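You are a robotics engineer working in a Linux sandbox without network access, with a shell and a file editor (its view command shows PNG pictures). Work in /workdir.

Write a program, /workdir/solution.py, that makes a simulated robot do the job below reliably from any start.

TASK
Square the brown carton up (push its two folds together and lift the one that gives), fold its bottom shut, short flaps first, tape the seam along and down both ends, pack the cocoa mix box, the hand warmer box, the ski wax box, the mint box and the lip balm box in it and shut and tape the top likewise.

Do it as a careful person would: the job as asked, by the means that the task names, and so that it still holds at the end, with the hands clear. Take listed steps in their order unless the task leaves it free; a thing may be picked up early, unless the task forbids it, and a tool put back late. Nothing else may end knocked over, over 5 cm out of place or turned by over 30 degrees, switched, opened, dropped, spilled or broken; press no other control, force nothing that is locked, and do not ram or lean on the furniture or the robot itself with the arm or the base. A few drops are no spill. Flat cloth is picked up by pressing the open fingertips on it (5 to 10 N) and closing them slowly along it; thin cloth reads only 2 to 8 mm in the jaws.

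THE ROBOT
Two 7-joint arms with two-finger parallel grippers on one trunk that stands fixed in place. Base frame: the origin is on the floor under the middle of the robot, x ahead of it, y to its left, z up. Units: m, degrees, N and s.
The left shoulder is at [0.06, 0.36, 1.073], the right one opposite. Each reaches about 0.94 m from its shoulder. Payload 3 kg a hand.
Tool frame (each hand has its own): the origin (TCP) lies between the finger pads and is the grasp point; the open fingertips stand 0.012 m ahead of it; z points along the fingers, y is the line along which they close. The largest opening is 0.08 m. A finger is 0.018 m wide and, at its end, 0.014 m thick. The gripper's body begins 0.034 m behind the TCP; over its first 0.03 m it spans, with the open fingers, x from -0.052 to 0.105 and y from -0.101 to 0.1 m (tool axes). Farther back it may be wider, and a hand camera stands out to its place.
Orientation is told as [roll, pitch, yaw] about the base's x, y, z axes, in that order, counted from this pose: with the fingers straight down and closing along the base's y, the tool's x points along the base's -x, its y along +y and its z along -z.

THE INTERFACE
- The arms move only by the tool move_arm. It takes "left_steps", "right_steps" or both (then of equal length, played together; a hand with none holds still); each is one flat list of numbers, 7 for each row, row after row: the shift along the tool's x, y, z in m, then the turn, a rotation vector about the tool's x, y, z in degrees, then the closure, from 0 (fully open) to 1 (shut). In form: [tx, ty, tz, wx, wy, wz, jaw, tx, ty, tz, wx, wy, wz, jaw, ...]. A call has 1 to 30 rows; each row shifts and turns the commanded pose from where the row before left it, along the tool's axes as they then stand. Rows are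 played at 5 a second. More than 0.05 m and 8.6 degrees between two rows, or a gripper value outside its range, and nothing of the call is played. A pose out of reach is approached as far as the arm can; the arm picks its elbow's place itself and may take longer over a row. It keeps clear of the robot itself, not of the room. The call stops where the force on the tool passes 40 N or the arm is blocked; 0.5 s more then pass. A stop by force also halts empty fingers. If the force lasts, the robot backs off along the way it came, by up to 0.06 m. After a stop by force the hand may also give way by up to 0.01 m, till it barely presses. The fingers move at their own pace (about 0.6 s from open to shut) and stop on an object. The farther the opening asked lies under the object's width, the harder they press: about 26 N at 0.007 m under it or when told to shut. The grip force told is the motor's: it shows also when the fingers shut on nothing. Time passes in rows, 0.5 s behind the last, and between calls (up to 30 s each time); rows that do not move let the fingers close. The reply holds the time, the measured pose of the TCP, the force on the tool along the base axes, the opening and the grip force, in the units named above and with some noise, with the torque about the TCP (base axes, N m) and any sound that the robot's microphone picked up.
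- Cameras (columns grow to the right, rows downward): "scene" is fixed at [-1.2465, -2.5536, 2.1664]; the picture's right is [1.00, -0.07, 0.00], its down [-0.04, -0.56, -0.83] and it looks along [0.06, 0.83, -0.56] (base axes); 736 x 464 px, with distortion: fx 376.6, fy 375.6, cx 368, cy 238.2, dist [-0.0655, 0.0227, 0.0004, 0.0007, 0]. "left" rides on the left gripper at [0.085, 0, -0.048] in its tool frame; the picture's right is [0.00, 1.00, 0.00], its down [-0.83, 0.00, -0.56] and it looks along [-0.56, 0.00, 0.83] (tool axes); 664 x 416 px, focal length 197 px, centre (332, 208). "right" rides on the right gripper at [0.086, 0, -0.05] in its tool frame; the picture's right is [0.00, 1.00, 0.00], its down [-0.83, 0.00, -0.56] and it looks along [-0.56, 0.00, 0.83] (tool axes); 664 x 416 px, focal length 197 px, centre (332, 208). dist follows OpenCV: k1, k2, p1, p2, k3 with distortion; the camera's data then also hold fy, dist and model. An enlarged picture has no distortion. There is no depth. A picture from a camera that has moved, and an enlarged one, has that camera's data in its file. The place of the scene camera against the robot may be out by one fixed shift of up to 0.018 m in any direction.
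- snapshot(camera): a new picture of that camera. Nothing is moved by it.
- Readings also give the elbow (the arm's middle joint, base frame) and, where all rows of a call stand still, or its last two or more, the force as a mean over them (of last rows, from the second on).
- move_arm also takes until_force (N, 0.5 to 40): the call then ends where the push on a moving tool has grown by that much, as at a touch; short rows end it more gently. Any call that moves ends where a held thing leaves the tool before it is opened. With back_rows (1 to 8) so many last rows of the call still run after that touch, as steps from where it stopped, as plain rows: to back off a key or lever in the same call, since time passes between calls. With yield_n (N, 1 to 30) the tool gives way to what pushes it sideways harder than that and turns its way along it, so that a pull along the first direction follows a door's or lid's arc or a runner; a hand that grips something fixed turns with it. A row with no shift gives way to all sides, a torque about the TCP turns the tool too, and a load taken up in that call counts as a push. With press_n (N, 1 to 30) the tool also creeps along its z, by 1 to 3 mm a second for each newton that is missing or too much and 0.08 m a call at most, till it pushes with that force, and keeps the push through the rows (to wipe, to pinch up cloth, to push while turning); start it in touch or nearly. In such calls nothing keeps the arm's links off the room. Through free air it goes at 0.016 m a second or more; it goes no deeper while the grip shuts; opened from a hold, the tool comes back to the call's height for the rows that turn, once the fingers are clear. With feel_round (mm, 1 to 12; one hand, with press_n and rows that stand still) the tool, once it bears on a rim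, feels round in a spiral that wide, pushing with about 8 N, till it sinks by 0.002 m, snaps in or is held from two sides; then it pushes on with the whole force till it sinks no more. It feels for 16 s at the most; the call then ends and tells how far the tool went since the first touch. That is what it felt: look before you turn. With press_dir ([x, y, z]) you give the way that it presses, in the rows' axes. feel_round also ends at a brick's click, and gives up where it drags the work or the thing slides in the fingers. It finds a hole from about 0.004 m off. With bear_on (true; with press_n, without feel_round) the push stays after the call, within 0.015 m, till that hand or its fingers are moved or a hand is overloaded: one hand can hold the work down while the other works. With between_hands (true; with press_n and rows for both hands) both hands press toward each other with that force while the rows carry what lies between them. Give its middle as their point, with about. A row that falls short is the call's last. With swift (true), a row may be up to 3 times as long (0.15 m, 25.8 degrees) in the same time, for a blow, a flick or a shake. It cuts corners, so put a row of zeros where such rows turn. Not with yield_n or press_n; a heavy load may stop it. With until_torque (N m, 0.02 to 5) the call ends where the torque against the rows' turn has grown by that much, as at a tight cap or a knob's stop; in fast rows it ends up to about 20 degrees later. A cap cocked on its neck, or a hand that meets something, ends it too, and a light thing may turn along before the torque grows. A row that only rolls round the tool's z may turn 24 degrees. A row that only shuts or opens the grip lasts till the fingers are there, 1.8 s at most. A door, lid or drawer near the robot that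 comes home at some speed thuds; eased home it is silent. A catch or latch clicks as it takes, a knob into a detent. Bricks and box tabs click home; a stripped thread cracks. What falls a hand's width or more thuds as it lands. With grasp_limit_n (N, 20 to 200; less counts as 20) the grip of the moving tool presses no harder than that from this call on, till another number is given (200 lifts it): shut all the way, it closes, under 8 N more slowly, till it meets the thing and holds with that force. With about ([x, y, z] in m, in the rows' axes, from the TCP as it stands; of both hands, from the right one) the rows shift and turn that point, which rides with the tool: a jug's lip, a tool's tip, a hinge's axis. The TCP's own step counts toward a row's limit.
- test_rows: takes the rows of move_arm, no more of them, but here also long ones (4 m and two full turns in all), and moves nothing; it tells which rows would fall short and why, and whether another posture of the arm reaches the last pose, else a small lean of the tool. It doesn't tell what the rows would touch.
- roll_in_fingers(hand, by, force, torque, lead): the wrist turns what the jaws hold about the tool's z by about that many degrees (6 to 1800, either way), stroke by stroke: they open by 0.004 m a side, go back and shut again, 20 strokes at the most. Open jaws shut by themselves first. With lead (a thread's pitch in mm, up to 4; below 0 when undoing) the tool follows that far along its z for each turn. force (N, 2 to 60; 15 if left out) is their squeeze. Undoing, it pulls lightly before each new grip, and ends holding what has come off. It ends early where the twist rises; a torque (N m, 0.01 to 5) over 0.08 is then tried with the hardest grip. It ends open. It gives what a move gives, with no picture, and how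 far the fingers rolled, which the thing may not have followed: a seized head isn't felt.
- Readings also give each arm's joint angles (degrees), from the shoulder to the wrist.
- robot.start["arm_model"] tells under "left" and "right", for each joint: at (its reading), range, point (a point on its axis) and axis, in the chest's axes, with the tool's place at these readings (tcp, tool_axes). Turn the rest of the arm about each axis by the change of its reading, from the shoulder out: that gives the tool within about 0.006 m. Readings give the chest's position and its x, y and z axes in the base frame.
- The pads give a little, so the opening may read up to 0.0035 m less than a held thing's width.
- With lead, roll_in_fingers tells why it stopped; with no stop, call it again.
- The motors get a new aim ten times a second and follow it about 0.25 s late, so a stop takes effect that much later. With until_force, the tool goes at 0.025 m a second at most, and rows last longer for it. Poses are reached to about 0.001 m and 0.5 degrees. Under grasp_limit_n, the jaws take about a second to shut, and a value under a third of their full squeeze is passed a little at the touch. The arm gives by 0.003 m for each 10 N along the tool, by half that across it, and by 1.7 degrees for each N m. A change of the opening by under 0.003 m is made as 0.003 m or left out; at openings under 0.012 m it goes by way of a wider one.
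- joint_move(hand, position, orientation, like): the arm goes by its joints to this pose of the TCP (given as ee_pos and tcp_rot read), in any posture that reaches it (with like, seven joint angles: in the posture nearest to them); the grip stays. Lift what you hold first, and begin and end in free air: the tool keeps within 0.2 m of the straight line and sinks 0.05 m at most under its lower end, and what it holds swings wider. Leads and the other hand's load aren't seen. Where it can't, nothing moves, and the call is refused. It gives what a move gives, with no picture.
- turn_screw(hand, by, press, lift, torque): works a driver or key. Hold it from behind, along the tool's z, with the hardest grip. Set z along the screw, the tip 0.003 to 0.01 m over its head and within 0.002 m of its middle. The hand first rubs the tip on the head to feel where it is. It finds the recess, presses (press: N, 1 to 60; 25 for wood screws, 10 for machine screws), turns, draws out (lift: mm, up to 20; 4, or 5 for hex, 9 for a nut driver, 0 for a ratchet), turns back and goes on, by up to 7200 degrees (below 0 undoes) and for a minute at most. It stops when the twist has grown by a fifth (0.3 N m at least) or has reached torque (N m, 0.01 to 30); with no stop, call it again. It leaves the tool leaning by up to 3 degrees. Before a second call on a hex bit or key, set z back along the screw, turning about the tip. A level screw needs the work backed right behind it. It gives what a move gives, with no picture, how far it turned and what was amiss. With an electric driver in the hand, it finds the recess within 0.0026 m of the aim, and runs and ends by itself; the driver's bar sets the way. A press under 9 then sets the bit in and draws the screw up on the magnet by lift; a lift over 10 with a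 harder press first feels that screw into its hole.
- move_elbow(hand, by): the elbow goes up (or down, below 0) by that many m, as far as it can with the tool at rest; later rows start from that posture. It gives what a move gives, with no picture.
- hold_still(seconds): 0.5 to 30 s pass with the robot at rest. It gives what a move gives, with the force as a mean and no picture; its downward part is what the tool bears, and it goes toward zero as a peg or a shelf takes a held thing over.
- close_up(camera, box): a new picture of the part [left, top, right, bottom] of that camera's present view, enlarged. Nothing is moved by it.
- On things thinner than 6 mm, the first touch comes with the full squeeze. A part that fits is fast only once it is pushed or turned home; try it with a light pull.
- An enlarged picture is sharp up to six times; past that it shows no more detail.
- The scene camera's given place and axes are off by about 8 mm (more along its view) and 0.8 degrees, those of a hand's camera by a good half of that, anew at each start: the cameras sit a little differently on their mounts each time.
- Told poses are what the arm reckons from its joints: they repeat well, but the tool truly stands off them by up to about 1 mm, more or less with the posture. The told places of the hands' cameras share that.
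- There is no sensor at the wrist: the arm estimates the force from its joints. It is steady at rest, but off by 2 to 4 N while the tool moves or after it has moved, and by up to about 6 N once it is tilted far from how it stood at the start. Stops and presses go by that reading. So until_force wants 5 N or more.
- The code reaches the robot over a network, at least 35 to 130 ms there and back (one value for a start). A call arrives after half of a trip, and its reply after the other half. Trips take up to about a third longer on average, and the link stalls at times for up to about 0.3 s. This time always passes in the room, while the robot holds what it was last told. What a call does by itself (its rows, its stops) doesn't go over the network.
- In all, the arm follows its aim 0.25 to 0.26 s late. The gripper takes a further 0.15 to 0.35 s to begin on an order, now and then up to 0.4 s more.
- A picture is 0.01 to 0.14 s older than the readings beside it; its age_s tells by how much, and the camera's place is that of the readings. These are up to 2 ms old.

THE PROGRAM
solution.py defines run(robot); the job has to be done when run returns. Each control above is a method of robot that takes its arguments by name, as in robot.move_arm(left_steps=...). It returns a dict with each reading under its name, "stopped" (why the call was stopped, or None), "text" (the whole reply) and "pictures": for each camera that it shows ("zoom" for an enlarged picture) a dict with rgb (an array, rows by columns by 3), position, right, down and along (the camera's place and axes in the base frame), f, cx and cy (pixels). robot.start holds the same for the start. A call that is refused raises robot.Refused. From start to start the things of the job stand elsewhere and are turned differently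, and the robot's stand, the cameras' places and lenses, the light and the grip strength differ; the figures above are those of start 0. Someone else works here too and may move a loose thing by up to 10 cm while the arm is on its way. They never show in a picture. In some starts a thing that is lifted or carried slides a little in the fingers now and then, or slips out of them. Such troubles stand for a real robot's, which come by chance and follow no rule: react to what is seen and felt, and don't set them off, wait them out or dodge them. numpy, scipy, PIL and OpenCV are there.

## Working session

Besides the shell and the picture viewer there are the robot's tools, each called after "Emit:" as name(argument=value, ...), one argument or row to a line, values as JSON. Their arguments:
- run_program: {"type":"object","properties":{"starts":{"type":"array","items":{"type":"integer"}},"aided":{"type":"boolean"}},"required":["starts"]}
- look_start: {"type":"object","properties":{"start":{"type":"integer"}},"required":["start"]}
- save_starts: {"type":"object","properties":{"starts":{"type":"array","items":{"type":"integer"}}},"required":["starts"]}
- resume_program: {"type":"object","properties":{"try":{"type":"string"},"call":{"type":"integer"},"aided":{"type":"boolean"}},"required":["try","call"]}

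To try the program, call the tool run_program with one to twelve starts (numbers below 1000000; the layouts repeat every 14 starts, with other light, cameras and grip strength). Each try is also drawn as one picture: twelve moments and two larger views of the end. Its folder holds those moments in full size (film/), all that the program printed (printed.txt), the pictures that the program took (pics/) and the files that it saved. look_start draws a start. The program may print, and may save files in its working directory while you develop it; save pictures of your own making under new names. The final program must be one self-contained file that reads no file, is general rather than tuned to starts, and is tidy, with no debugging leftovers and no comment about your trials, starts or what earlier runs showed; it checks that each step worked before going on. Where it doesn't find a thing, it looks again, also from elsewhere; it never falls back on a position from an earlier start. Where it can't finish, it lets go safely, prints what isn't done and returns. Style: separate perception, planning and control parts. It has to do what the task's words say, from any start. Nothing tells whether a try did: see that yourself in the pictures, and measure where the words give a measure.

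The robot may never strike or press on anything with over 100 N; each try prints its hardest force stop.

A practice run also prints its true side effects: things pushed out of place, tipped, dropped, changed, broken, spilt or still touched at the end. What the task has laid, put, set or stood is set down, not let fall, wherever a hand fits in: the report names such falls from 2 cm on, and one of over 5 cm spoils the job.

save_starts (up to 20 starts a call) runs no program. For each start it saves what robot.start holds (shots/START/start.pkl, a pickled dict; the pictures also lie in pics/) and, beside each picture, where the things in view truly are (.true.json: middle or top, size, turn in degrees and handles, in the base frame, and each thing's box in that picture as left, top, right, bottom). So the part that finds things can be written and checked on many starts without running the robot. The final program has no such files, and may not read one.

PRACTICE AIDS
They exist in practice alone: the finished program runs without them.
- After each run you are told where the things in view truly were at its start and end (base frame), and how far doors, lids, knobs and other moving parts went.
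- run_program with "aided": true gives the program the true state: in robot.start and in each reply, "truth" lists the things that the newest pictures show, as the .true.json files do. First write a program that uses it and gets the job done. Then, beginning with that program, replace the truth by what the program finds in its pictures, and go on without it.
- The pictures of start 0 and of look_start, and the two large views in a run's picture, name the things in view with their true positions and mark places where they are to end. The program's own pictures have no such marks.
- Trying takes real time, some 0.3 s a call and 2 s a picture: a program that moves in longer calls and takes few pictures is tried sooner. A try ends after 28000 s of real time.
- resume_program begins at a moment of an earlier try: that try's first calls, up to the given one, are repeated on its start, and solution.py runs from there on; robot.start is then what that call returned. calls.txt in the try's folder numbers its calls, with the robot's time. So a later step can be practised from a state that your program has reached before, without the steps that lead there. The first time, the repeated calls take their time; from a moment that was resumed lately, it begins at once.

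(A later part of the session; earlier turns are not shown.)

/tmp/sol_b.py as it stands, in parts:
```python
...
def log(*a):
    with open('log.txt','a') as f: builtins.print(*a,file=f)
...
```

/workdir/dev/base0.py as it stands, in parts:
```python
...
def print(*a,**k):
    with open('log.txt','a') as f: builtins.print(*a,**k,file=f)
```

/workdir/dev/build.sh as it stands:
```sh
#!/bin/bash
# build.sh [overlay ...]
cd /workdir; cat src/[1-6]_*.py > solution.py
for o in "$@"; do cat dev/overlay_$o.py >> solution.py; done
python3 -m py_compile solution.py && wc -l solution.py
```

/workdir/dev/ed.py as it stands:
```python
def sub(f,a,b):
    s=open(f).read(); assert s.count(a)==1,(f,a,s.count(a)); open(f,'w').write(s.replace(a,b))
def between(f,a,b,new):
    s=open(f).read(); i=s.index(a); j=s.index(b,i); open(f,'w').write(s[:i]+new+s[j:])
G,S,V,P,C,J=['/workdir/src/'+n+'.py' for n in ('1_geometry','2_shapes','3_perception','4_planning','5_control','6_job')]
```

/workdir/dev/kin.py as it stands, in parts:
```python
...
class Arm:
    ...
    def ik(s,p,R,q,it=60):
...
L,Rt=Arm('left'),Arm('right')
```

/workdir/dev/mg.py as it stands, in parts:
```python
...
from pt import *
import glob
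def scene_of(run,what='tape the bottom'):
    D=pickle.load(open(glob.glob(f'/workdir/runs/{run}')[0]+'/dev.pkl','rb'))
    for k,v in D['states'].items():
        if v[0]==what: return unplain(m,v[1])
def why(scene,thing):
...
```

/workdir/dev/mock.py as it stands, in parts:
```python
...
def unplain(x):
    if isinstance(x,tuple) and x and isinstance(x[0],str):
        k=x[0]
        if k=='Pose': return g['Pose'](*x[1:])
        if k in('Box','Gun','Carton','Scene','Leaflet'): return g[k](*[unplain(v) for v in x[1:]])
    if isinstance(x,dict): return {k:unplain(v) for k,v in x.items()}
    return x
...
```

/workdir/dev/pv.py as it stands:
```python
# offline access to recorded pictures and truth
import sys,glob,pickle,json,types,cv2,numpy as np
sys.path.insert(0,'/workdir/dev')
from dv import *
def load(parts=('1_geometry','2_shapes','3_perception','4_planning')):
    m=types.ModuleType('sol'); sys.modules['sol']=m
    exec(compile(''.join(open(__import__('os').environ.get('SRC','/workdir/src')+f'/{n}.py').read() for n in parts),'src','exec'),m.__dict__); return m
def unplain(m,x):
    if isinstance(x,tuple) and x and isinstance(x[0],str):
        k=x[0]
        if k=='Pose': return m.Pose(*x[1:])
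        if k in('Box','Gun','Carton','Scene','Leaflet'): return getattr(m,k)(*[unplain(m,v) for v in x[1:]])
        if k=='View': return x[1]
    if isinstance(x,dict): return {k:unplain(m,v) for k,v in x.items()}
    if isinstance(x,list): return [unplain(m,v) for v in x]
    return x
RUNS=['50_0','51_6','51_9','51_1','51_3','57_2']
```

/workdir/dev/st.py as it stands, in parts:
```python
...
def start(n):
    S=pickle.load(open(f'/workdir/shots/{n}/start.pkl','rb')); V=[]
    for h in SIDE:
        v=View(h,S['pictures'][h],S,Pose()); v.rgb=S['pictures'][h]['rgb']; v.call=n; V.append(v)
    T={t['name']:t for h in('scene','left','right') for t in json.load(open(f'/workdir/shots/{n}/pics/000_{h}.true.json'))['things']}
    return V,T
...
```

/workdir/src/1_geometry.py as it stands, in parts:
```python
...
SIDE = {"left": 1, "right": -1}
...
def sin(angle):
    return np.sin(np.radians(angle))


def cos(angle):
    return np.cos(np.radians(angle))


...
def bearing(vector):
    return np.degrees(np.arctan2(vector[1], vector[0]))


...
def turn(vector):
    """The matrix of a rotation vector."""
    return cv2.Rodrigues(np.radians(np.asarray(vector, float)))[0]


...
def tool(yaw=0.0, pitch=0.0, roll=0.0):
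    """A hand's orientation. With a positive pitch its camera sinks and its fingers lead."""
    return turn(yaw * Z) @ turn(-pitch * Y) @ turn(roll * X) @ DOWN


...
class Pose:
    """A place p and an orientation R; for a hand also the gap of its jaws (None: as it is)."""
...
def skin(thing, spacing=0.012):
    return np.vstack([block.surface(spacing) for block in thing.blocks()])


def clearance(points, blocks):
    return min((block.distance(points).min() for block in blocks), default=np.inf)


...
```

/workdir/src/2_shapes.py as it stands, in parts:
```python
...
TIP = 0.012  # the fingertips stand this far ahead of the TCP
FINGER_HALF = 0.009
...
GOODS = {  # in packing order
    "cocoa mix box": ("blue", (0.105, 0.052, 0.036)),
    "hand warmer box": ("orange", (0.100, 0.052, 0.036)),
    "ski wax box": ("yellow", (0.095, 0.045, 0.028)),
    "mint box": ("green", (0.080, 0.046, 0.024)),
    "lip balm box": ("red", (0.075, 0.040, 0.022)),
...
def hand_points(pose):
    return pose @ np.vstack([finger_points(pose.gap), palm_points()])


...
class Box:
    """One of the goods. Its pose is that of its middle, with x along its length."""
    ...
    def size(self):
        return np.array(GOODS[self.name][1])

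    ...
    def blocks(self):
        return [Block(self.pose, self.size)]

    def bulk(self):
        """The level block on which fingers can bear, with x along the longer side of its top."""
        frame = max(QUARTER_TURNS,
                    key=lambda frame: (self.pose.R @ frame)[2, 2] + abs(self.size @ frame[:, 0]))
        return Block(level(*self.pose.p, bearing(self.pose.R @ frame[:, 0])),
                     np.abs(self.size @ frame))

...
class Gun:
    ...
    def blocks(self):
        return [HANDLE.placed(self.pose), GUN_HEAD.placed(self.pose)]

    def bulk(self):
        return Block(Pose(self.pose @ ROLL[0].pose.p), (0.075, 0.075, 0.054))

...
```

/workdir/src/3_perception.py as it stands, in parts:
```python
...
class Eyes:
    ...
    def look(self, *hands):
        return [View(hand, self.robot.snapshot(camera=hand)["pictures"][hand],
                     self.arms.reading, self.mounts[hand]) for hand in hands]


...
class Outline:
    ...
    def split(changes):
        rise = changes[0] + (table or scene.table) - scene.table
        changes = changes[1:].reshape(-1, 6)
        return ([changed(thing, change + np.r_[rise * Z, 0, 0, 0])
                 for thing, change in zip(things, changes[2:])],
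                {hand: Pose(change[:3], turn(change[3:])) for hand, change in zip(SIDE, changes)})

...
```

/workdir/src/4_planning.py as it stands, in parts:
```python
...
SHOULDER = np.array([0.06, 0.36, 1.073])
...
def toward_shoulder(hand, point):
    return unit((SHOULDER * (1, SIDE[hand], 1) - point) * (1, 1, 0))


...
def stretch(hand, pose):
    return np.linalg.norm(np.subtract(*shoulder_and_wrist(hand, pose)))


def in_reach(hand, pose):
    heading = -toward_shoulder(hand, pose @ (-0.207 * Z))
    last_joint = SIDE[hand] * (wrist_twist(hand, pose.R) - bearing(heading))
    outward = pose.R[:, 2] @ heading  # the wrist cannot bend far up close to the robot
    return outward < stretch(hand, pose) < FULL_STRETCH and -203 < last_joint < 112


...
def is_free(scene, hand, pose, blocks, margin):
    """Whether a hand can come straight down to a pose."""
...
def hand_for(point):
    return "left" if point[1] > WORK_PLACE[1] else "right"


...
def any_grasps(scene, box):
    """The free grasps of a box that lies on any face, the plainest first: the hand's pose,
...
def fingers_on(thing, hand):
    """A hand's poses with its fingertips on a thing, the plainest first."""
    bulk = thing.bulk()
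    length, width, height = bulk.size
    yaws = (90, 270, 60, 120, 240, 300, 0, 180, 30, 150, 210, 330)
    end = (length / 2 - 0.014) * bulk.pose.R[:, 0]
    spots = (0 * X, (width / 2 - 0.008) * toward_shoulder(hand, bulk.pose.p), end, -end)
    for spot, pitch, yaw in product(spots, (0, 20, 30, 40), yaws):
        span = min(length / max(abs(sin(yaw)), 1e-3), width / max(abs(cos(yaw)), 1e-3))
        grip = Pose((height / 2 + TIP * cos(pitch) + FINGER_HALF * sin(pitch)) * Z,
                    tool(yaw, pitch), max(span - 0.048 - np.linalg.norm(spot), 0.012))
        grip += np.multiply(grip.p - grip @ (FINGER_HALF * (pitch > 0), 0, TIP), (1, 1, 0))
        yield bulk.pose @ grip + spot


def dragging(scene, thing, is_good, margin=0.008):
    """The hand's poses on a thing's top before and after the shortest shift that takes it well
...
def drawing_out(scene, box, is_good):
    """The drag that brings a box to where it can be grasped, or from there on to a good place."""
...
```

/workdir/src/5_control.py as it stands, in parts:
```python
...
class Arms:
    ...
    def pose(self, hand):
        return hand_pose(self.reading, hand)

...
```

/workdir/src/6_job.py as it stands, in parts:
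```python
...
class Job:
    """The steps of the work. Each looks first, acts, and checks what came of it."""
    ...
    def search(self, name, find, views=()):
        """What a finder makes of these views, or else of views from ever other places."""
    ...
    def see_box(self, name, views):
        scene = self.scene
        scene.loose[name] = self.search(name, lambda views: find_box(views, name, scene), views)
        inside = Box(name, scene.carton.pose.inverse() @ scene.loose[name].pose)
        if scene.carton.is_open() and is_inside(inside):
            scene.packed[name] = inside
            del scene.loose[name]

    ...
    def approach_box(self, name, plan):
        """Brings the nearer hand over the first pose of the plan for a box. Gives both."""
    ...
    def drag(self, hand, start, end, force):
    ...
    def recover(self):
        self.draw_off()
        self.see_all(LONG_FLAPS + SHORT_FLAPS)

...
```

```bash
cd /workdir; sed -n 43,112p src/4_planning.py; cat dev/kin.py | head -50; python3 - <<'E'
import pickle,glob,numpy as np
s=pickle.load(open(sorted(glob.glob('/workdir/shots/*/start.pkl'))[0],'rb'))
m=s['arm_model']['right']; J=m['joints'] if 'joints' in m else m
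print(m.keys())
for j in J: print(j)
print(m['tcp'])
E
```

```text
def wrist_twist(hand, orientation):
    """The twist of an orientation, within the turn that this hand's last joint has."""
    return nearest(swing_and_twist(orientation)[1], -45 * SIDE[hand])


def toward_shoulder(hand, point):
    return unit((SHOULDER * (1, SIDE[hand], 1) - point) * (1, 1, 0))


def shoulder_and_wrist(hand, pose):
    shoulder, fingers = SHOULDER * (1, SIDE[hand], 1), pose.R[:, 2]
    aside = unit(np.cross(fingers, np.cross(shoulder - pose.p, fingers)))
    return shoulder, pose.p - 0.207 * fingers + 0.088 * aside


def stretch(hand, pose):
    return np.linalg.norm(np.subtract(*shoulder_and_wrist(hand, pose)))


def in_reach(hand, pose):
    heading = -toward_shoulder(hand, pose @ (-0.207 * Z))
    last_joint = SIDE[hand] * (wrist_twist(hand, pose.R) - bearing(heading))
    outward = pose.R[:, 2] @ heading  # the wrist cannot bend far up close to the robot
    return outward < stretch(hand, pose) < FULL_STRETCH and -203 < last_joint < 112


def forearm_points(hand, pose):
    """About where the underside of the forearm is."""
    shoulder, wrist = shoulder_and_wrist(hand, pose)
    along = unit(shoulder + 0.15 * Z - wrist)
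    grid = np.mgrid[-0.03:0.25:0.02, -0.12:0.125:0.01].reshape(2, -1).T
    return wrist + grid @ (along, unit(np.cross(along, Z))) - 0.055 * Z


def transit(scene, starts, twists, goals, load=None):
    """Up, across and down again, as low as is safe. A load is given in the tool frame."""
    ends = {hand: (swing_and_twist(starts[hand].R)[0], swing_and_twist(goal.R)[0],
                   twists[hand], wrist_twist(hand, goal.R)) for hand, goal in goals.items()}
    count = 1 + int(max(max(starts[hand].apart(goals[hand])[0] / 0.035,
                            np.hypot(np.linalg.norm(s1 - s0), t1 - t0) / 7)
                        for hand, (s0, s1, t0, t1) in ends.items()))
    blocks = scene.blocks(without=[load.name] if load else [])
    carried = [block.surface(0.02) for block in load.blocks()] if load else []
    paths = {}
    for hand, (s0, s1, t0, t1) in ends.items():
        start, goal = starts[hand], goals[hand]
        gap = start.gap if goal.gap is None else goal.gap
        way = [Pose(start.p + k * (goal.p - start.p),
                    turn(s0 + k * (s1 - s0)) @ tool(t0 + k * (t1 - t0)), gap)
               for k in np.linspace(0, 1, count + 1)]
        clouds = [np.vstack([hand_points(pose), *(pose @ c for c in carried)]) for pose in way]
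        for floor in scene.table + np.arange(0.075, 0.3, 0.025):
            lifts = [max(floor - cloud[:, 2].min(), 0) * Z for cloud in clouds]
            if clearance(np.vstack([c + up for c, up in zip(clouds, lifts)]), blocks) > 0.025:
                break
        way = [pose + up for pose, up in zip(way, lifts)]
        paths[hand] = [way[0].with_gap(None), *way[1:], goal]
    return paths


def rising(hand, pose, table):
    """For a hand that is down at the work: just off it, and well above it."""
    rise = min(table + 0.26 - hand_points(pose)[:, 2].min(), 0.2)
    if rise <= 0:
        return []
    inward = toward_shoulder(hand, pose.p)
    above = [pose + ((rise + 0.02) * Z + back * inward) for back in (0, 0.02, 0.04, 0.06, -0.04)]
    return [pose + 0.02 * Z, next((pose for pose in above if in_reach(hand, pose)), above[0])]


import pickle,numpy as np,sys
sys.path.insert(0,'/workdir/dev')
from base0 import *
import builtins; print=builtins.print
np.set_printoptions(suppress=True,precision=3,linewidth=200)
M=pickle.load(open('/workdir/shots/0/start.pkl','rb'))['arm_model']; CH=np.array([0,0,1.073])
def rodr(a,t):
    K=np.array([[0,-a[2],a[1]],[a[2],0,-a[0]],[-a[1],a[0],0]]); return np.eye(3)+np.sin(t)*K+(1-np.cos(t))*K@K
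class Arm:
    def __init__(s,h):
        m=M[h]; s.at=np.array(m['at']); s.rng=np.array(m['range']); s.pt=np.array(m['point'])+CH
        s.ax=np.array([unit(a) for a in m['axis']]); s.tcp=np.array(m['tcp'])+CH; s.R=Rot.from_matrix(np.array(m['tool_axes']).T).as_matrix()
    def fk(s,q):
        R=np.eye(3); t=np.zeros(3); P=[];A=[]
        for i in range(7):
            P.append(R@s.pt[i]+t); A.append(R@s.ax[i])
            Q=rodr(s.ax[i],np.radians(q[i]-s.at[i])); t=t+R@(s.pt[i]-Q@s.pt[i]); R=R@Q
        return R@s.tcp+t,R@s.R,np.array(P),np.array(A)
    def ik(s,p,R,q,it=60):
        q=np.array(q,float); mid=s.rng.mean(1); half=(s.rng[:,1]-s.rng[:,0])/2
        for k in range(it):
            pp,RR,P,A=s.fk(q); e=np.r_[p-pp,0.3*Rot.from_matrix(R@RR.T).as_rotvec()]
            J=np.vstack([np.cross(A,pp-P).T,0.3*A.T]); Ji=J.T@np.linalg.inv(J@J.T+1e-4*np.eye(6))
            x=(q-mid)/half; g=-0.1*(x**7)-0.004*np.radians(q-s.at)*np.array([1,0,3,0,1,0,0])
            d=Ji@e+(np.eye(7)-np.linalg.pinv(J)@J)@g*(k<it-8); d*=min(1,0.3/np.abs(d).max())
            q=np.clip(q+np.degrees(d),s.rng[:,0],s.rng[:,1])
        pp,RR,P,A=s.fk(q)
        return q,np.linalg.norm(p-pp)+0.3*Rot.from_matrix(R@RR.T).magnitude(),P
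    def follow(s,ways,q=None,verbose=True,tags=None):
        q=s.at.copy() if q is None else q; p,R=s.fk(q)[:2]; out=[]
        for n,(p1,R1,*_) in enumerate(ways):
            rv=Rot.from_matrix(R.T@R1).as_rotvec(); k=int(max(np.linalg.norm(p1-p)/0.05,np.linalg.norm(rv)/0.25))+1
            for i in range(1,k+1): q,e,P=s.ik(p+(p1-p)*i/k,R@Rot.from_rotvec(rv*i/k).as_matrix(),q,12 if i<k else 40)
            p,R=np.array(p1),R1; mg=np.minimum(q-s.rng[:,0],s.rng[:,1]-q)
            out.append((q.copy(),e,mg.min(),P))
            if verbose: print(tags[n] if tags else n,'tcp',p,'q',q.round(0),'err %.3f'%e,'margin %.0f j%d'%(mg.min(),mg.argmin()+1),'wrist',P[4],'elbow',P[3])
        return out
L,Rt=Arm('left'),Arm('right')
dict_keys(['at', 'range', 'point', 'axis', 'slides', 'tcp', 'tool_axes'])
at
range
point
axis
slides
tcp
tool_axes
[0.502, -0.2139, -0.0139]
```

```bash
cd /workdir; grep -A22 -m1 "TROUBLE" runs/094_start4022/log.txt | grep "MOVED" | cut -c1-120; echo; for f in runs/08[67]*/log.txt runs/09[1-4]*/log.txt; do python3 - "$f" <<'E'
import sys,re
f=sys.argv[1]; L=open(f).read().split('PROBE')[0].split('left the tool')[0].splitlines()
for l in L:
    m=re.search(r'see (box|gun|carton) \[(\d+).*?: (.*?)\[(\d+),(-?\d+),.*MOVED (0\.\d+)',l)
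    if m and float(m.group(6))>0.035: print(f[5:-8],m.group(2),m.group(3),m.group(4),m.group(5),m.group(6)); break
E
done
```

```text
   see box [61, 62]: hand warmer box[794,122,758] yaw20.3 tilt0 ag0.99 MOVED 0.061 6  

086_start1044 247 cocoa mix box 655 337 0.041
086_start1046 238 hand warmer box 693 -68 0.052
086_start1057 234 hand warmer box 692 295 0.056
087_start1047 269 hand warmer box 711 327 0.089
087_start1055 256 cocoa mix box 762 71 0.095
091_start3005 45 ski wax box 803 262 0.062
092_start3013 43 ski wax box 741 314 0.052
093_start4002 230 cocoa mix box 873 288 0.060
093_start4007 48 lip balm box 601 -360 0.086
093_start4009 284 ski wax box 643 225 0.055
093_start4011 35 ski wax box 754 194 0.055
094_start4016 33 lip balm box 1000 -251 0.097
094_start4020 22 cocoa mix box 885 163 0.079
094_start4022 61 hand warmer box 794 122 0.061
094_start4023 239 cocoa mix box 863 199 0.069
```

```bash
cd /workdir/dev; cat > mr.py <<'E'
# Monte Carlo: how often is a moved box beyond the fingers, and by how much?
from pt import *
SC={k:unplain(m,v) for k,v in pickle.load(open('/workdir/dev/scenes.pkl','rb')).items()}
rng=np.random.default_rng(0); n=0; out=[]
while n<3000:
    S=SC[rng.integers(14)]; S=S[0] if isinstance(S,(tuple,list)) else S; name=list(GOODS)[rng.integers(5)]; b=S.loose[name]
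    b=Box(name,b.pose+rng.uniform(0.05,0.1)*turn(rng.uniform(0,360)*Z)@X); blocks=S.blocks(without=[name])
    if clearance(skin(b,0.01),blocks)<0.003 or b.pose.p[0]<0.55 or b.pose.p[1]>0.44: continue
    n+=1; hand=hand_for(b.pose.p); sh=SHOULDER*(1,SIDE[hand],1)
    g=np.array([b.pose@(x,y,0) for x in np.linspace(-1,1,9)*(b.size[0]/2-0.005) for y in np.linspace(-1,1,5)*(b.size[1]/2-0.005)])
    near=np.linalg.norm((g-sh)[:,:2],axis=1).min()
    if near<0.84: continue
    ok=any(is_free(S,hand,p,blocks,0) for p in fingers_on(b,hand))
    out.append((near,ok,name))
bad=sorted((round(a,3),c[:3]) for a,o,c in out if not o)
print(len(out),'far;',len(bad),'not touchable of',n); print(np.histogram([b[0] for b in bad],np.arange(0.84,0.95,0.01))); import collections; print(collections.Counter(b[1] for b in bad))
E
python3 mr.py
```

```text
Traceback (most recent call last):
  File "/workdir/dev/mr.py", line 6, in <module>
    S=SC[rng.integers(14)]; S=S[0] if isinstance(S,(tuple,list)) else S; name=list(GOODS)[rng.integers(5)]; b=S.loose[name]
                                                                                                              ^^^^^^^
AttributeError: 'tuple' object has no attribute 'loose'
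```

```bash
cd /workdir/dev; python3 - <<'E'
s=open('mr.py').read()
s=s.replace("SC={k:unplain(m,v) for k,v in pickle.load(open('/workdir/dev/scenes.pkl','rb')).items()}","""import glob
def first(k):
    D=pickle.load(open(glob.glob(f'/workdir/runs/09[34]_start{4000+k}')[0]+'/dev.pkl','rb'))
    return next(unplain(m,v[1]) for v in D['states'].values() if v[0]=='make room for the carton' or v[0]=='square the carton up')
SC={k:first(k) for k in range(14)}""").replace(" S=S[0] if isinstance(S,(tuple,list)) else S;","")
open('mr.py','w').write(s)
E
python3 mr.py
```

```text
184 far; 41 not touchable of 3000
(array([ 0,  0,  1, 13, 17,  6,  3,  1,  0,  0]), array([0.84, 0.85, 0.86, 0.87, 0.88, 0.89, 0.9 , 0.91, 0.92, 0.93, 0.94]))
Counter({'lip': 21, 'coc': 20})
```

```bash
cd /workdir; python3 - <<'E'
import sys; sys.path.insert(0,'dev')
from ed import *
sub(P,'''    yaws = (90, 270, 60, 120, 240, 300, 0, 180, 30, 150, 210, 330)
    end = (length / 2 - 0.014) * bulk.pose.R[:, 0]
    spots = (0 * X, (width / 2 - 0.008) * toward_shoulder(hand, bulk.pose.p), end, -end)
    for spot, pitch, yaw in product(spots, (0, 20, 30, 40), yaws):
''','''    inward = toward_shoulder(hand, bulk.pose.p) @ bulk.pose.R
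    yaws = (90, 270, 60, 120, 240, 300, 0, 180, 30, 150, 210, 330)
    end = (length / 2 - 0.014) * X
    spots = (0 * X, (width / 2 - 0.008) * inward, end, -end)
    near_corner = np.sign(inward) * (bulk.size / 2 - 0.007) * (1, 1, 0) - height / 6 * inward
    for spot, pitch, yaw in (*product(spots, (0, 20, 30, 40), yaws),
                             *product([near_corner], (30, 40, 48), [bearing(-inward)])):
''')
sub(P,"        yield bulk.pose @ grip + spot\n","        yield bulk.pose @ (grip + spot)\n")
E
grep -n -A6 "^def tool" src/1_geometry.py; dev/build.sh log check; cd dev; python3 mr.py
```

```text
64:def tool(yaw=0.0, pitch=0.0, roll=0.0):
65-    """A hand's orientation. With a positive pitch its camera sinks and its fingers lead."""
66-    return turn(yaw * Z) @ turn(-pitch * Y) @ turn(roll * X) @ DOWN
67-
68-
69-def swing_and_twist(orientation):
70-    """A hand's orientation as a tilt from straight down and a turn about its fingers."""
2648 solution.py
184 far; 30 not touchable of 3000
(array([ 0,  0,  0,  6, 14,  6,  3,  1,  0,  0]), array([0.84, 0.85, 0.86, 0.87, 0.88, 0.89, 0.9 , 0.91, 0.92, 0.93, 0.94]))
Counter({'coc': 15, 'lip': 15})
```

```bash
cd /workdir; python3 - <<'E'
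import sys; sys.path.insert(0,'dev')
from ed import *
between(P,'def fingers_on(','def dragging(','''def fingers_on(thing, hand):
    """A hand's poses with its fingertips on a thing, the plainest first."""
    bulk = thing.bulk()
    length, width, height = bulk.size
    inward, end = toward_shoulder(hand, bulk.pose.p) @ bulk.pose.R, (length / 2 - 0.014) * X
    plain = product((0 * X, (width / 2 - 0.008) * inward, end, -end), (0, 20, 30, 40),
                    (90, 270, 60, 120, 240, 300, 0, 180, 30, 150, 210, 330))
    corner = np.sign(inward) * (bulk.size / 2 - 0.007) * (1, 1, 0) - height / 6 * inward
    stretched = [(corner, pitch, bearing(-pitch * inward)) for pitch in (30, 40, -46)]
    for spot, pitch, yaw in (*plain, *stretched):
        span = min(length / max(abs(sin(yaw)), 1e-3), width / max(abs(cos(yaw)), 1e-3))
        grip = Pose(R=tool(yaw, pitch), gap=max(span - 0.048 - np.linalg.norm(spot), 0.012))
        tips = grip @ (FINGER_HALF * np.sign(pitch), 0, TIP)
        yield bulk.pose @ (grip + (spot + height / 2 * Z - tips))


''')
E
grep -n -A3 "^def dragging\|^def fingers_on" src/4_planning.py | head; dev/build.sh log check; cd dev; python3 mr.py
```

```text
643:def fingers_on(thing, hand):
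644-    """A hand's poses with its fingertips on a thing, the plainest first."""
645-    bulk = thing.bulk()
646-    length, width, height = bulk.size
--
659:def dragging(scene, thing, is_good, margin=0.008):
660-    """The hand's poses on a thing's top before and after the shortest shift that takes it well
661-    out to a good place; or None."""
662-    hand, blocks = hand_for(thing.bulk().pose.p), scene.blocks(without=[thing.name])
2646 solution.py
184 far; 30 not touchable of 3000
(array([ 0,  0,  0,  6, 14,  6,  3,  1,  0,  0]), array([0.84, 0.85, 0.86, 0.87, 0.88, 0.89, 0.9 , 0.91, 0.92, 0.93, 0.94]))
Counter({'coc': 15, 'lip': 15})
```

```bash
cd /workdir; sed -i 's/for pitch in (30, 40, -46)/for pitch in (30, 40, -44)/' src/4_planning.py; dev/build.sh log check; cd dev; cat >> mr.py <<'E'
if len(sys.argv)>1:
  for near,S,b in sorted(BAD,key=lambda t:t[0])[:22]:
    hand=hand_for(b.pose.p); P=list(fingers_on(b,hand))[-3:]; bl=S.blocks(without=[b.name])
    print(round(near,3),b.name[:3],[(round(stretch(hand,p),3),int(in_reach(hand,p)),int(in_reach(hand,p+0.12*Z)),round(clearance(hand_points(p),bl),3),round(hand_points(p)[:,2].min()-S.table,3)) for p in P])
E
sed -i 's/^    out.append((near,ok,name))/    out.append((near,ok,name)); BAD+=[(near,S,b)]*(not ok)/; s/n=0; out=\[\]/n=0; out=[]; BAD=[]/' mr.py; python3 mr.py v | sed 's/np.float64//g; s/[()]//g'
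```

```text
2646 solution.py
184 far; 30 not touchable of 3000
array[ 0,  0,  0,  6, 14,  6,  3,  1,  0,  0], array[0.84, 0.85, 0.86, 0.87, 0.88, 0.89, 0.9 , 0.91, 0.92, 0.93, 0.94]
Counter{'coc': 15, 'lip': 15}
0.871 coc [0.717, 0, 1, 0.011, 0.036, 0.702, 1, 1, -0.003, 0.026, 0.698, 1, 0, 0.039, 0.036]
0.874 coc [0.72, 0, 1, -0.018, 0.036, 0.705, 1, 1, -0.011, 0.026, 0.701, 1, 0, -0.008, 0.036]
0.875 coc [0.721, 0, 1, 0.017, 0.036, 0.705, 1, 1, -0.002, 0.026, 0.702, 1, 0, 0.026, 0.036]
0.876 coc [0.722, 0, 1, 0.016, 0.036, 0.707, 1, 1, -0.0, 0.026, 0.704, 1, 0, 0.044, 0.036]
0.877 coc [0.723, 0, 1, 0.014, 0.036, 0.708, 1, 1, -0.003, 0.026, 0.704, 1, 0, 0.042, 0.036]
0.878 coc [0.723, 0, 1, -0.009, 0.036, 0.708, 1, 1, -0.008, 0.026, 0.705, 1, 0, -0.007, 0.036]
0.881 coc [0.727, 0, 0, -0.018, 0.036, 0.711, 1, 1, -0.012, 0.026, 0.708, 1, 0, -0.009, 0.036]
0.882 coc [0.727, 0, 0, 0.023, 0.036, 0.712, 0, 1, 0.009, 0.026, 0.709, 1, 0, 0.053, 0.036]
0.882 coc [0.728, 0, 0, 0.017, 0.036, 0.712, 0, 1, -0.002, 0.026, 0.709, 1, 0, 0.032, 0.036]
0.883 coc [0.729, 0, 0, 0.045, 0.036, 0.714, 0, 1, 0.039, 0.026, 0.71, 1, 0, 0.064, 0.036]
0.883 lip [0.729, 0, 0, 0.028, 0.022, 0.715, 0, 1, 0.009, 0.012, 0.712, 1, 0, 0.053, 0.022]
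0.884 coc [0.73, 0, 0, 0.021, 0.036, 0.715, 0, 1, 0.001, 0.026, 0.711, 1, 0, 0.051, 0.036]
0.886 lip [0.731, 0, 0, 0.045, 0.022, 0.717, 0, 1, 0.03, 0.012, 0.714, 0, 0, 0.06, 0.022]
0.886 lip [0.731, 0, 0, 0.038, 0.022, 0.717, 0, 1, 0.02, 0.012, 0.714, 0, 0, 0.05, 0.022]
0.886 lip [0.732, 0, 0, 0.025, 0.022, 0.717, 0, 1, 0.006, 0.012, 0.714, 0, 0, 0.053, 0.022]
0.886 lip [0.732, 0, 0, 0.026, 0.022, 0.717, 0, 1, 0.007, 0.012, 0.714, 0, 0, 0.053, 0.022]
0.888 coc [0.734, 0, 0, 0.033, 0.036, 0.718, 0, 1, 0.024, 0.026, 0.715, 0, 0, 0.057, 0.036]
0.888 coc [0.734, 0, 0, 0.045, 0.036, 0.718, 0, 1, 0.038, 0.026, 0.715, 0, 0, 0.065, 0.036]
0.888 lip [0.734, 0, 0, 0.027, 0.022, 0.719, 0, 1, 0.009, 0.012, 0.716, 0, 0, 0.051, 0.022]
0.889 lip [0.734, 0, 0, 0.043, 0.022, 0.72, 0, 1, 0.028, 0.012, 0.716, 0, 0, 0.051, 0.022]
0.89 lip [0.735, 0, 0, 0.035, 0.022, 0.721, 0, 1, 0.017, 0.012, 0.718, 0, 0, 0.046, 0.022]
0.89 coc [0.735, 0, 0, -0.022, 0.036, 0.72, 0, 1, -0.018, 0.026, 0.716, 0, 0, -0.016, 0.036]
```

```bash
cd /workdir; sed -i 's/for pitch in (30, 40, -44)/for pitch in (40, -40)/' src/4_planning.py; cat > dev/overlay_exp_corner.py <<'E'

def exp_corner(s):
    global fingers_on
    allp=fingers_on; scene=s.scene
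    for name,k in (('lip balm box',-1),('cocoa mix box',-2),('lip balm box',-2),('cocoa mix box',-1)):
        fingers_on=lambda t,h: [list(allp(t,h))[k]]
        b=scene.loose[name]; goal=b.pose.p+0.045*toward_shoulder(hand_for(b.pose.p),b.pose.p)
        good=lambda x: np.linalg.norm(x.pose.p-goal)<0.015
        try:
            hand,way=s.approach_box(name,lambda box: dragging(scene,box,good,0))
            s.drag(hand,*way,force=8); scene.loose[name]=Box(name,scene.loose[name].pose+(way[1].p-way[0].p)); log('PROBE',name,k,(way[1].p-way[0].p).round(3))
            s.see_box(name,s.eyes.look(hand))
        except Trouble as t: log('PROBE trouble',name,k,t); s.recover()
    raise SystemExit
_st=Job.steps
Job.steps=lambda s: _st(s)[:1]+[('exp',lambda:exp_corner(s))]
E
dev/build.sh log check exp_corner
```

```text
2662 solution.py
```

Emit:
run_program(
  starts=[4015,4016,4017],
  aided=true,
)

```text
start 4015: the program ran to its end; ended at 63 s after 44 calls; force stops 0; side effects: none; picture: runs/095_start4015/film.png
truly, at the start (base frame, m): brown carton middle [0.735, 0.069, 0.742], turned -106.0 degrees; cocoa mix box middle [0.89, 0.333, 0.758], turned 73.0 degrees; brown carton inside top [0.692, 0.081, 0.818], turned -106.0 degrees; hand warmer box middle [0.629, 0.368, 0.758], turned 169.0 degrees; ski wax box middle [0.637, 0.256, 0.754], turned -30.0 degrees; mint box middle [0.682, -0.296, 0.752], turned 27.0 degrees; lip balm box middle [0.855, -0.244, 0.751], turned -109.0 degrees; brown carton right bottom flap middle [0.603, -0.086, 0.744], turned to -0.0 degrees (shut 90.0, open 0.0); brown carton back bottom flap middle [0.608, -0.051, 0.751], turned to 0.0 degrees (shut 90.0, open 0.0); brown carton back wall middle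 [0.694, -0.076, 0.751], turned to 178.0 degrees (shut 90.0, open 0.0); brown carton front bottom flap middle [0.65, 0.093, 0.742], turned to 0.0 degrees (shut 90.0, open 0.0); brown carton back top flap middle [0.779, -0.1, 0.751], turned to 0.0 degrees (shut 90.0, open 0.0); brown carton left bottom flap middle [0.663, 0.126, 0.748], turned to 0.0 degrees (shut 90.0, open 0.0); brown carton left wall middle [0.745, 0.102, 0.748], turned to 2.0 degrees (shut 90.0, open 0.0); brown carton left top flap middle [0.826, 0.079, 0.748], turned to 0.0 degrees (shut 90.0, open 0.0); red tape gun middle [0.713, -0.423, 0.769], turned -2.0 degrees
truly, at the end (base frame, m): cocoa mix box middle [0.89, 0.333, 0.758], turned 73.0 degrees; brown carton inside top [0.692, 0.081, 0.818], turned -106.0 degrees; hand warmer box middle [0.629, 0.368, 0.758], turned 169.0 degrees; ski wax box middle [0.637, 0.256, 0.754], turned -30.0 degrees; mint box middle [0.682, -0.296, 0.752], turned 27.0 degrees; lip balm box middle [0.855, -0.244, 0.751], turned -109.0 degrees; red tape gun middle [0.713, -0.423, 0.769], turned -2.0 degrees; brown carton left bottom flap middle [0.663, 0.126, 0.748], turned to 0.0 degrees (shut 90.0, open 0.0); brown carton front bottom flap middle [0.65, 0.093, 0.742], turned to 0.0 degrees (shut 90.0, open 0.0); brown carton left wall middle [0.745, 0.102, 0.748], turned to 2.0 degrees (shut 90.0, open 0.0)
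truly, parts that move: brown carton right bottom flap turns from 90 (shut) to 0 (open) degrees: -0 at the start, -0 to -0 on the way, -0 at the end; brown carton back bottom flap turns from 90 (shut) to 0 (open) degrees: 0 at the start, 0 to 0 on the way, 0 at the end; brown carton back wall turns from 90 (shut) to 0 (open) degrees: 178 at the start, 178 to 178 on the way, 178 at the end; brown carton front bottom flap turns from 90 (shut) to 0 (open) degrees: 0 at the start, 0 to 0 on the way, 0 at the end; brown carton back top flap turns from 90 (shut) to 0 (open) degrees: 0 at the start, 0 to 0 on the way, 0 at the end; brown carton left bottom flap turns from 90 (shut) to 0 (open) degrees: 0 at the start, 0 to 0 on the way, 0 at the end; brown carton left wall turns from 90 (shut) to 0 (open) degrees: 2 at the start, 2 to 2 on the way, 2 at the end; brown carton left top flap turns from 90 (shut) to 0 (open) degrees: 0 at the start, 0 to 0 on the way, 0 at the end

start 4016: the program ran to its end; ended at 61 s after 44 calls; force stops 0; side effects: none; picture: runs/095_start4016/film.png
truly, at the start (base frame, m): brown carton middle [0.727, -0.023, 0.742], turned -112.0 degrees; cocoa mix box middle [0.89, 0.273, 0.758], turned 105.0 degrees; brown carton inside top [0.686, -0.006, 0.818], turned -112.0 degrees; hand warmer box middle [0.656, 0.341, 0.758], turned 40.0 degrees; ski wax box middle [0.691, 0.203, 0.754], turned 26.0 degrees; mint box middle [0.601, -0.346, 0.752], turned -3.0 degrees; lip balm box middle [0.907, -0.228, 0.751], turned -169.0 degrees; brown carton back wall middle [0.671, -0.162, 0.751], turned to 178.0 degrees (shut 90.0, open 0.0); brown carton back bottom flap middle [0.589, -0.129, 0.751], turned to 0.0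 degrees (shut 90.0, open 0.0); brown carton back top flap middle [0.754, -0.195, 0.751], turned to 0.0 degrees (shut 90.0, open 0.0); brown carton front bottom flap middle [0.645, 0.01, 0.742], turned to 0.0 degrees (shut 90.0, open 0.0); brown carton front top flap middle [0.81, -0.056, 0.742], turned to 0.0 degrees (shut 90.0, open 0.0); red tape gun middle [0.78, -0.477, 0.769], turned -5.0 degrees; brown carton left wall middle [0.74, 0.01, 0.748], turned to 2.0 degrees (shut 90.0, open 0.0); brown carton left bottom flap middle [0.661, 0.041, 0.748], turned to 0.0 degrees (shut 90.0, open 0.0); brown carton left top flap middle [0.819, -0.022, 0.748], turned to 0.0 degrees (shut 90.0, open 0.0)
truly, at the end (base frame, m): cocoa mix box middle [0.89, 0.273, 0.758], turned 105.0 degrees; brown carton inside top [0.686, -0.006, 0.818], turned -112.0 degrees; hand warmer box middle [0.656, 0.341, 0.758], turned 40.0 degrees; ski wax box middle [0.691, 0.203, 0.754], turned 26.0 degrees; mint box middle [0.601, -0.346, 0.752], turned -3.0 degrees; lip balm box middle [0.907, -0.228, 0.751], turned -169.0 degrees; red tape gun middle [0.78, -0.477, 0.769], turned -5.0 degrees; brown carton right wall middle [0.658, -0.195, 0.744], turned to 2.0 degrees (shut 90.0, open 0.0); brown carton right bottom flap middle [0.579, -0.163, 0.744], turned to -0.0 degrees (shut 90.0, open 0.0); brown carton back wall middle [0.671, -0.162, 0.751], turned to 178.0 degrees (shut 90.0, open 0.0); brown carton left bottom flap middle [0.661, 0.041, 0.748], turned to 0.0 degrees (shut 90.0, open 0.0); brown carton back bottom flap middle [0.589, -0.129, 0.751], turned to 0.0 degrees (shut 90.0, open 0.0); brown carton back top flap middle [0.754, -0.195, 0.751], turned to 0.0 degrees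 (shut 90.0, open 0.0); brown carton front bottom flap middle [0.645, 0.01, 0.742], turned to 0.0 degrees (shut 90.0, open 0.0)
truly, parts that move: brown carton back wall turns from 90 (shut) to 0 (open) degrees: 178 at the start, 178 to 178 on the way, 178 at the end; brown carton back bottom flap turns from 90 (shut) to 0 (open) degrees: 0 at the start, 0 to 0 on the way, 0 at the end; brown carton back top flap turns from 90 (shut) to 0 (open) degrees: 0 at the start, 0 to 0 on the way, 0 at the end; brown carton front bottom flap turns from 90 (shut) to 0 (open) degrees: 0 at the start, 0 to 0 on the way, 0 at the end; brown carton front top flap turns from 90 (shut) to 0 (open) degrees: 0 at the start, 0 to 0 on the way, 0 at the end; brown carton left wall turns from 90 (shut) to 0 (open) degrees: 2 at the start, 2 to 2 on the way, 2 at the end; brown carton left bottom flap turns from 90 (shut) to 0 (open) degrees: 0 at the start, 0 to 0 on the way, 0 at the end; brown carton left top flap turns from 90 (shut) to 0 (open) degrees: 0 at the start, 0 to 0 on the way, 0 at the end

start 4017: the program ran to its end; ended at 62 s after 44 calls; force stops 0; side effects: none; picture: runs/095_start4017/film.png
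truly, at the start (base frame, m): brown carton middle [0.731, -0.002, 0.742], turned -99.0 degrees; cocoa mix box middle [0.866, 0.187, 0.758], turned -17.0 degrees; brown carton inside top [0.687, 0.005, 0.818], turned -99.0 degrees; hand warmer box middle [0.672, 0.302, 0.758], turned -157.0 degrees; ski wax box middle [0.637, 0.188, 0.754], turned 47.0 degrees; mint box middle [0.763, -0.333, 0.752], turned -29.0 degrees; lip balm box middle [0.88, -0.3, 0.751], turned -141.0 degrees; brown carton back bottom flap middle [0.619, -0.136, 0.751], turned to 0.0 degrees (shut 90.0, open 0.0); brown carton left bottom flap middle [0.652, 0.046, 0.748], turned to 0.0 degrees (shut 90.0, open 0.0); brown carton front bottom flap middle [0.643, 0.012, 0.742], turned to 0.0 degrees (shut 90.0, open 0.0); brown carton back wall middle [0.707, -0.15, 0.751], turned to 178.0 degrees (shut 90.0, open 0.0); brown carton left wall middle [0.736, 0.032, 0.748], turned to 2.0 degrees (shut 90.0, open 0.0); brown carton left top flap middle [0.82, 0.019, 0.748], turned to 0.0 degrees (shut 90.0, open 0.0); brown carton back top flap middle [0.795, -0.164, 0.751], turned to 0.0 degrees (shut 90.0, open 0.0); brown carton front top flap middle [0.819, -0.016, 0.742], turned to 0.0 degrees (shut 90.0, open 0.0)
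truly, at the end (base frame, m): cocoa mix box middle [0.866, 0.187, 0.758], turned -17.0 degrees; brown carton inside top [0.687, 0.005, 0.818], turned -99.0 degrees; hand warmer box middle [0.672, 0.302, 0.758], turned -157.0 degrees; ski wax box middle [0.637, 0.188, 0.754], turned 47.0 degrees; mint box middle [0.763, -0.333, 0.752], turned -29.0 degrees; lip balm box middle [0.88, -0.3, 0.751], turned -141.0 degrees; brown carton right bottom flap middle [0.618, -0.172, 0.744], turned to -0.0 degrees (shut 90.0, open 0.0); brown carton left bottom flap middle [0.652, 0.046, 0.748], turned to 0.0 degrees (shut 90.0, open 0.0); brown carton right wall middle [0.701, -0.185, 0.744], turned to 2.0 degrees (shut 90.0, open 0.0); brown carton back bottom flap middle [0.619, -0.136, 0.751], turned to 0.0 degrees (shut 90.0, open 0.0); brown carton back wall middle [0.707, -0.15, 0.751], turned to 178.0 degrees (shut 90.0, open 0.0); brown carton front bottom flap middle [0.643, 0.012, 0.742], turned to 0.0 degrees (shut 90.0, open 0.0); brown carton left wall middle [0.736, 0.032, 0.748], turned to 2.0 degrees (shut 90.0, open 0.0)
truly, parts that move: brown carton back bottom flap turns from 90 (shut) to 0 (open) degrees: 0 at the start, 0 to 0 on the way, 0 at the end; brown carton left bottom flap turns from 90 (shut) to 0 (open) degrees: 0 at the start, 0 to 0 on the way, 0 at the end; brown carton front bottom flap turns from 90 (shut) to 0 (open) degrees: 0 at the start, 0 to 0 on the way, 0 at the end; brown carton back wall turns from 90 (shut) to 0 (open) degrees: 178 at the start, 178 to 178 on the way, 178 at the end; brown carton left wall turns from 90 (shut) to 0 (open) degrees: 2 at the start, 2 to 2 on the way, 2 at the end; brown carton left top flap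 turns from 90 (shut) to 0 (open) degrees: 0 at the start, 0 to 0 on the way, 0 at the end; brown carton back top flap turns from 90 (shut) to 0 (open) degrees: 0 at the start, 0 to 0 on the way, 0 at the end; brown carton front top flap turns from 90 (shut) to 0 (open) degrees: 0 at the start, 0 to 0 on the way, 0 at the end
```

```bash
cd /workdir; grep PROBE runs/095_start4016/log.txt; cd dev; cat > t10.py <<'E'
exec(open('mr.py').read().split('rng=')[0])
for k in (1,2,3):
  S=SC[k]
  for name in ('lip balm box','cocoa mix box'):
    b=S.loose[name]; hand=hand_for(b.pose.p); bl=S.blocks(without=[name]); P=list(fingers_on(b,hand))[-2:]
    goal=b.pose.p+0.045*toward_shoulder(hand,b.pose.p); good=lambda x: np.linalg.norm(x.pose.p-goal)<0.015
    print(k,name,[(bool(is_free(S,hand,p,bl,0)),bool(in_reach(hand,p)),bool(in_reach(hand,p+0.12*Z)),round(float(stretch(hand,p)),3),round(float(clearance(hand_points(p),bl)),3)) for p in P],bool(dragging(S,b,good,0)))
E
python3 t10.py
```

```text
PROBE trouble lip balm box -1 the lip balm box cannot be handled where it lies
PROBE trouble cocoa mix box -2 the cocoa mix box cannot be handled where it lies
PROBE trouble lip balm box -2 the lip balm box cannot be handled where it lies
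PROBE trouble cocoa mix box -1 the cocoa mix box cannot be handled where it lies
1 lip balm box [(False, False, False, 0.611, -0.008), (False, False, False, 0.611, -0.008)] True
1 cocoa mix box [(False, False, False, 0.631, 0.046), (False, False, False, 0.631, 0.046)] True
2 lip balm box [(False, True, False, 0.657, -0.002), (False, True, False, 0.657, 0.029)] True
2 cocoa mix box [(False, False, False, 0.631, 0.024), (False, False, False, 0.631, 0.076)] True
3 lip balm box [(False, False, False, 0.624, -0.012), (False, False, False, 0.624, 0.014)] False
3 cocoa mix box [(False, False, False, 0.609, 0.011), (False, False, False, 0.609, 0.056)] True
```

```bash
cd /workdir/dev; cat > t11.py <<'E'
import kin,numpy as np
from pt import *
print(kin.Rt.rng.tolist())
for z in (0.78,0.9):
  for pitch in (30,40,46):
    row=[]
    for x in (0.75,0.8,0.85,0.88,0.91,0.93):
        p=Pose((x,-0.3,z),tool(5,pitch)); q,e,_=kin.Rt.ik(p.p,p.R,[0,40,0,90,0,60,0],200); row.append(f"x{x} s{stretch('right',p):.3f} {int(in_reach('right',p))} q6 {q[5]:.0f} q2 {q[1]:.0f} e{e*1000:.0f}")
    print(z,pitch,' | '.join(row))
E
python3 t11.py
```

```text
[[-164.0, 164.0], [-99.0, 99.0], [-164.0, 164.0], [6.0, 174.0], [-164.0, 164.0], [-33.0, 179.0], [-209.0, 119.0]]
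0.78 30 x0.75 s0.537 1 q6 -6 q2 46 e0 | x0.8 s0.584 1 q6 0 q2 51 e0 | x0.85 s0.633 1 q6 8 q2 58 e0 | x0.88 s0.662 1 q6 13 q2 64 e0 | x0.91 s0.691 1 q6 20 q2 71 e0 | x0.93 s0.710 1 q6 27 q2 78 e0
0.78 40 x0.75 s0.528 0 q6 -21 q2 49 e0 | x0.8 s0.575 0 q6 -15 q2 54 e0 | x0.85 s0.622 0 q6 -7 q2 60 e0 | x0.88 s0.650 1 q6 -2 q2 65 e0 | x0.91 s0.679 1 q6 4 q2 70 e0 | x0.93 s0.698 1 q6 9 q2 76 e0
0.78 46 x0.75 s0.527 0 q6 -30 q2 51 e0 | x0.8 s0.573 0 q6 -23 q2 56 e0 | x0.85 s0.620 0 q6 -16 q2 62 e0 | x0.88 s0.648 0 q6 -11 q2 66 e0 | x0.91 s0.676 0 q6 -5 q2 72 e0 | x0.93 s0.695 0 q6 1 q2 77 e0
0.9 30 x0.75 s0.514 1 q6 4 q2 30 e0 | x0.8 s0.564 1 q6 10 q2 36 e0 | x0.85 s0.614 1 q6 16 q2 44 e0 | x0.88 s0.644 1 q6 21 q2 49 e0 | x0.91 s0.673 1 q6 26 q2 56 e0 | x0.93 s0.693 1 q6 31 q2 62 e0
0.9 40 x0.75 s0.497 0 q6 -11 q2 32 e0 | x0.8 s0.547 0 q6 -6 q2 38 e0 | x0.85 s0.596 0 q6 0 q2 44 e0 | x0.88 s0.626 0 q6 5 q2 49 e0 | x0.91 s0.656 1 q6 10 q2 55 e0 | x0.93 s0.675 1 q6 14 q2 59 e0
0.9 46 x0.75 s0.491 0 q6 -21 q2 33 e0 | x0.8 s0.540 0 q6 -15 q2 39 e0 | x0.85 s0.590 0 q6 -9 q2 46 e0 | x0.88 s0.619 0 q6 -4 q2 50 e0 | x0.91 s0.649 0 q6 0 q2 55 e0 | x0.93 s0.668 0 q6 4 q2 59 e0
```

```bash
cd /workdir/dev; cat mc_play.py | head -30; cat > t11.py <<'E'
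import kin,numpy as np
from pt import *
for f in (1,1.1):
  for z in (0.76,0.82,0.9,1.0):
    row=[]
    for x in (0.5,0.55,0.6,0.7,0.8,0.9):
        pitch=max(p for p in range(0,60) if sin(p)<f*stretch('right',Pose((x,-0.36,z),tool(0,p))))
        p=Pose((x,-0.36,z),tool(0,pitch)); q,e,_=kin.Rt.ik(p.p,p.R,[0,40,0,90,0,60,0],200); row.append(f"x{x} p{pitch} q6 {q[5]:.0f} e{e*1000:.0f}")
    print(f,z,' | '.join(row))
E
python3 t11.py
```

```text
def play(S,name):
    grips=usual_grips()[name]; did=''; F=replace(S); raised=False
    good=lambda box: grasp_to_pack(F,box,grips,0.012)
    can=lambda box: any(any_grasps(S,box))
    for _ in range(7):
        b=S.loose[name]
        if grasp_to_pack(F,b,grips): return did+'.'
        if way:=toppling(S,b):
            h=bearing(way[-1].p-way[0].p); e=level(*b.pose.p[:2],S.table,h)@Pose(b.size[2]/2*X)
            S.loose[name]=resting(Box(name,e@Pose(R=turn(90*Y))@e.inverse()@b.pose),S.table); did+='t'
        elif gm:=grasp_to_move(S,b,good):
            S.loose[name]=resting(Box(name,laying_down(S,hand_for(b.pose.p),gm[1],gm[0]@gm[1].pose,good)@gm[1].pose),S.table); did+='m'
        elif d:=dragging(S,b,good if can(b) else can):
            S.loose[name]=Box(name,b.pose+(d[1].p-d[0].p)); did+='d' if b.lies_flat() else 'D'
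        elif not raised:
            raised=True; c=min(clearance(hand_points(p),S.blocks(without=['carton'])) for P in raising(S.carton).values() for p in P); c<0.004 and print('  near',round(c,3),name,b.pose.p[2].round(3)); S.carton=S.carton.bent(LONG_FLAPS,5); did+='R'
        else: break
    return did+'X'
1 0.76 x0.5 p18 q6 -19 e0 | x0.55 p21 q6 -18 e0 | x0.6 p24 q6 -17 e0 | x0.7 p29 q6 -13 e0 | x0.8 p35 q6 -9 e0 | x0.9 p42 q6 -2 e0
1 0.82 x0.5 p17 q6 -8 e0 | x0.55 p20 q6 -9 e0 | x0.6 p22 q6 -7 e0 | x0.7 p28 q6 -6 e0 | x0.8 p34 q6 -4 e0 | x0.9 p41 q6 1 e0
1 0.9 x0.5 p17 q6 6 e0 | x0.55 p19 q6 6 e0 | x0.6 p22 q6 4 e0 | x0.7 p27 q6 4 e0 | x0.8 p33 q6 5 e0 | x0.9 p40 q6 7 e0
1 1.0 x0.5 p17 q6 26 e0 | x0.55 p20 q6 21 e0 | x0.6 p22 q6 19 e0 | x0.7 p28 q6 15 e0 | x0.8 p33 q6 15 e0 | x0.9 p39 q6 18 e0
1.1 0.76 x0.5 p20 q6 -23 e0 | x0.55 p23 q6 -22 e0 | x0.6 p26 q6 -21 e0 | x0.7 p32 q6 -18 e0 | x0.8 p39 q6 -15 e0 | x0.9 p47 q6 -9 e0
1.1 0.82 x0.5 p19 q6 -12 e0 | x0.55 p22 q6 -12 e0 | x0.6 p25 q6 -12 e0 | x0.7 p31 q6 -11 e0 | x0.8 p38 q6 -10 e0 | x0.9 p45 q6 -4 e0
1.1 0.9 x0.5 p18 q6 5 e0 | x0.55 p21 q6 2 e0 | x0.6 p24 q6 1 e0 | x0.7 p30 q6 -1 e0 | x0.8 p37 q6 -2 e0 | x0.9 p44 q6 1 e0
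1.1 1.0 x0.5 p19 q6 23 e0 | x0.55 p22 q6 18 e0 | x0.6 p24 q6 16 e0 | x0.7 p30 q6 12 e0 | x0.8 p36 q6 10 e0 | x0.9 p44 q6 10 e0
```

```bash
cd /workdir/dev; cat > mr2.py <<'E'
exec(open('mr.py').read().split('rng=')[0])
rng=np.random.default_rng(0); n=0; out=[]
while n<3000:
    S=SC[rng.integers(14)]; name=list(GOODS)[rng.integers(5)]; b=S.loose[name]
    b=Box(name,b.pose+rng.uniform(0.05,0.1)*turn(rng.uniform(0,360)*Z)@X); blocks=S.blocks(without=[name])
    if clearance(skin(b,0.01),blocks)<0.003 or b.pose.p[0]<0.55 or b.pose.p[1]>0.44: continue
    n+=1; hand=hand_for(b.pose.p); sh=SHOULDER*(1,SIDE[hand],1)
    g=np.array([b.pose@(x,y,0) for x in np.linspace(-1,1,9)*(b.size[0]/2-0.005) for y in np.linspace(-1,1,5)*(b.size[1]/2-0.005)])
    near=np.linalg.norm((g-sh)[:,:2],axis=1).min()
    if near<0.84: continue
    T=replace(S,loose={**S.loose,name:b})
    ok=any(any_grasps(T,b)) or bool(drawing_out(T,b,anywhere)); out.append((near,ok,name))
bad=sorted((round(float(a),3),c[:3]) for a,o,c in out if not o)
print(len(out),'far;',len(bad),'lost of',n, np.histogram([b[0] for b in bad],np.arange(0.84,0.95,0.01))[0])
E
grep -n "def load" -A6 pv.py | head -12; cp -r ../src /tmp/src_new; cp ../bak/src_17/4_planning.py ../src/; ./build.sh log check; python3 mr2.py > /tmp/old.txt & sleep 8; cp /tmp/src_new/4_planning.py ../src/; sed -i 's/    return outward < stretch(hand, pose) < FULL_STRETCH/    return 0.9 * outward < stretch(hand, pose) < FULL_STRETCH/' ../src/4_planning.py; ./build.sh log check; python3 mr2.py; wait; cat /tmp/old.txt; diff -rq /tmp/src_new ../src
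```

```text
5:def load(parts=('1_geometry','2_shapes','3_perception','4_planning')):
6-    m=types.ModuleType('sol'); sys.modules['sol']=m
7-    exec(compile(''.join(open(__import__('os').environ.get('SRC','/workdir/src')+f'/{n}.py').read() for n in parts),'src','exec'),m.__dict__); return m
8-def unplain(m,x):
9-    if isinstance(x,tuple) and x and isinstance(x[0],str):
10-        k=x[0]
11-        if k=='Pose': return m.Pose(*x[1:])
2644 solution.py
2646 solution.py
184 far; 27 lost of 3000 [ 1  0  0  2 14  6  3  1  0  0]
184 far; 50 lost of 3000 [ 1  1  6 14 18  6  3  1  0  0]
Files /tmp/src_new/4_planning.py and ../src/4_planning.py differ
```

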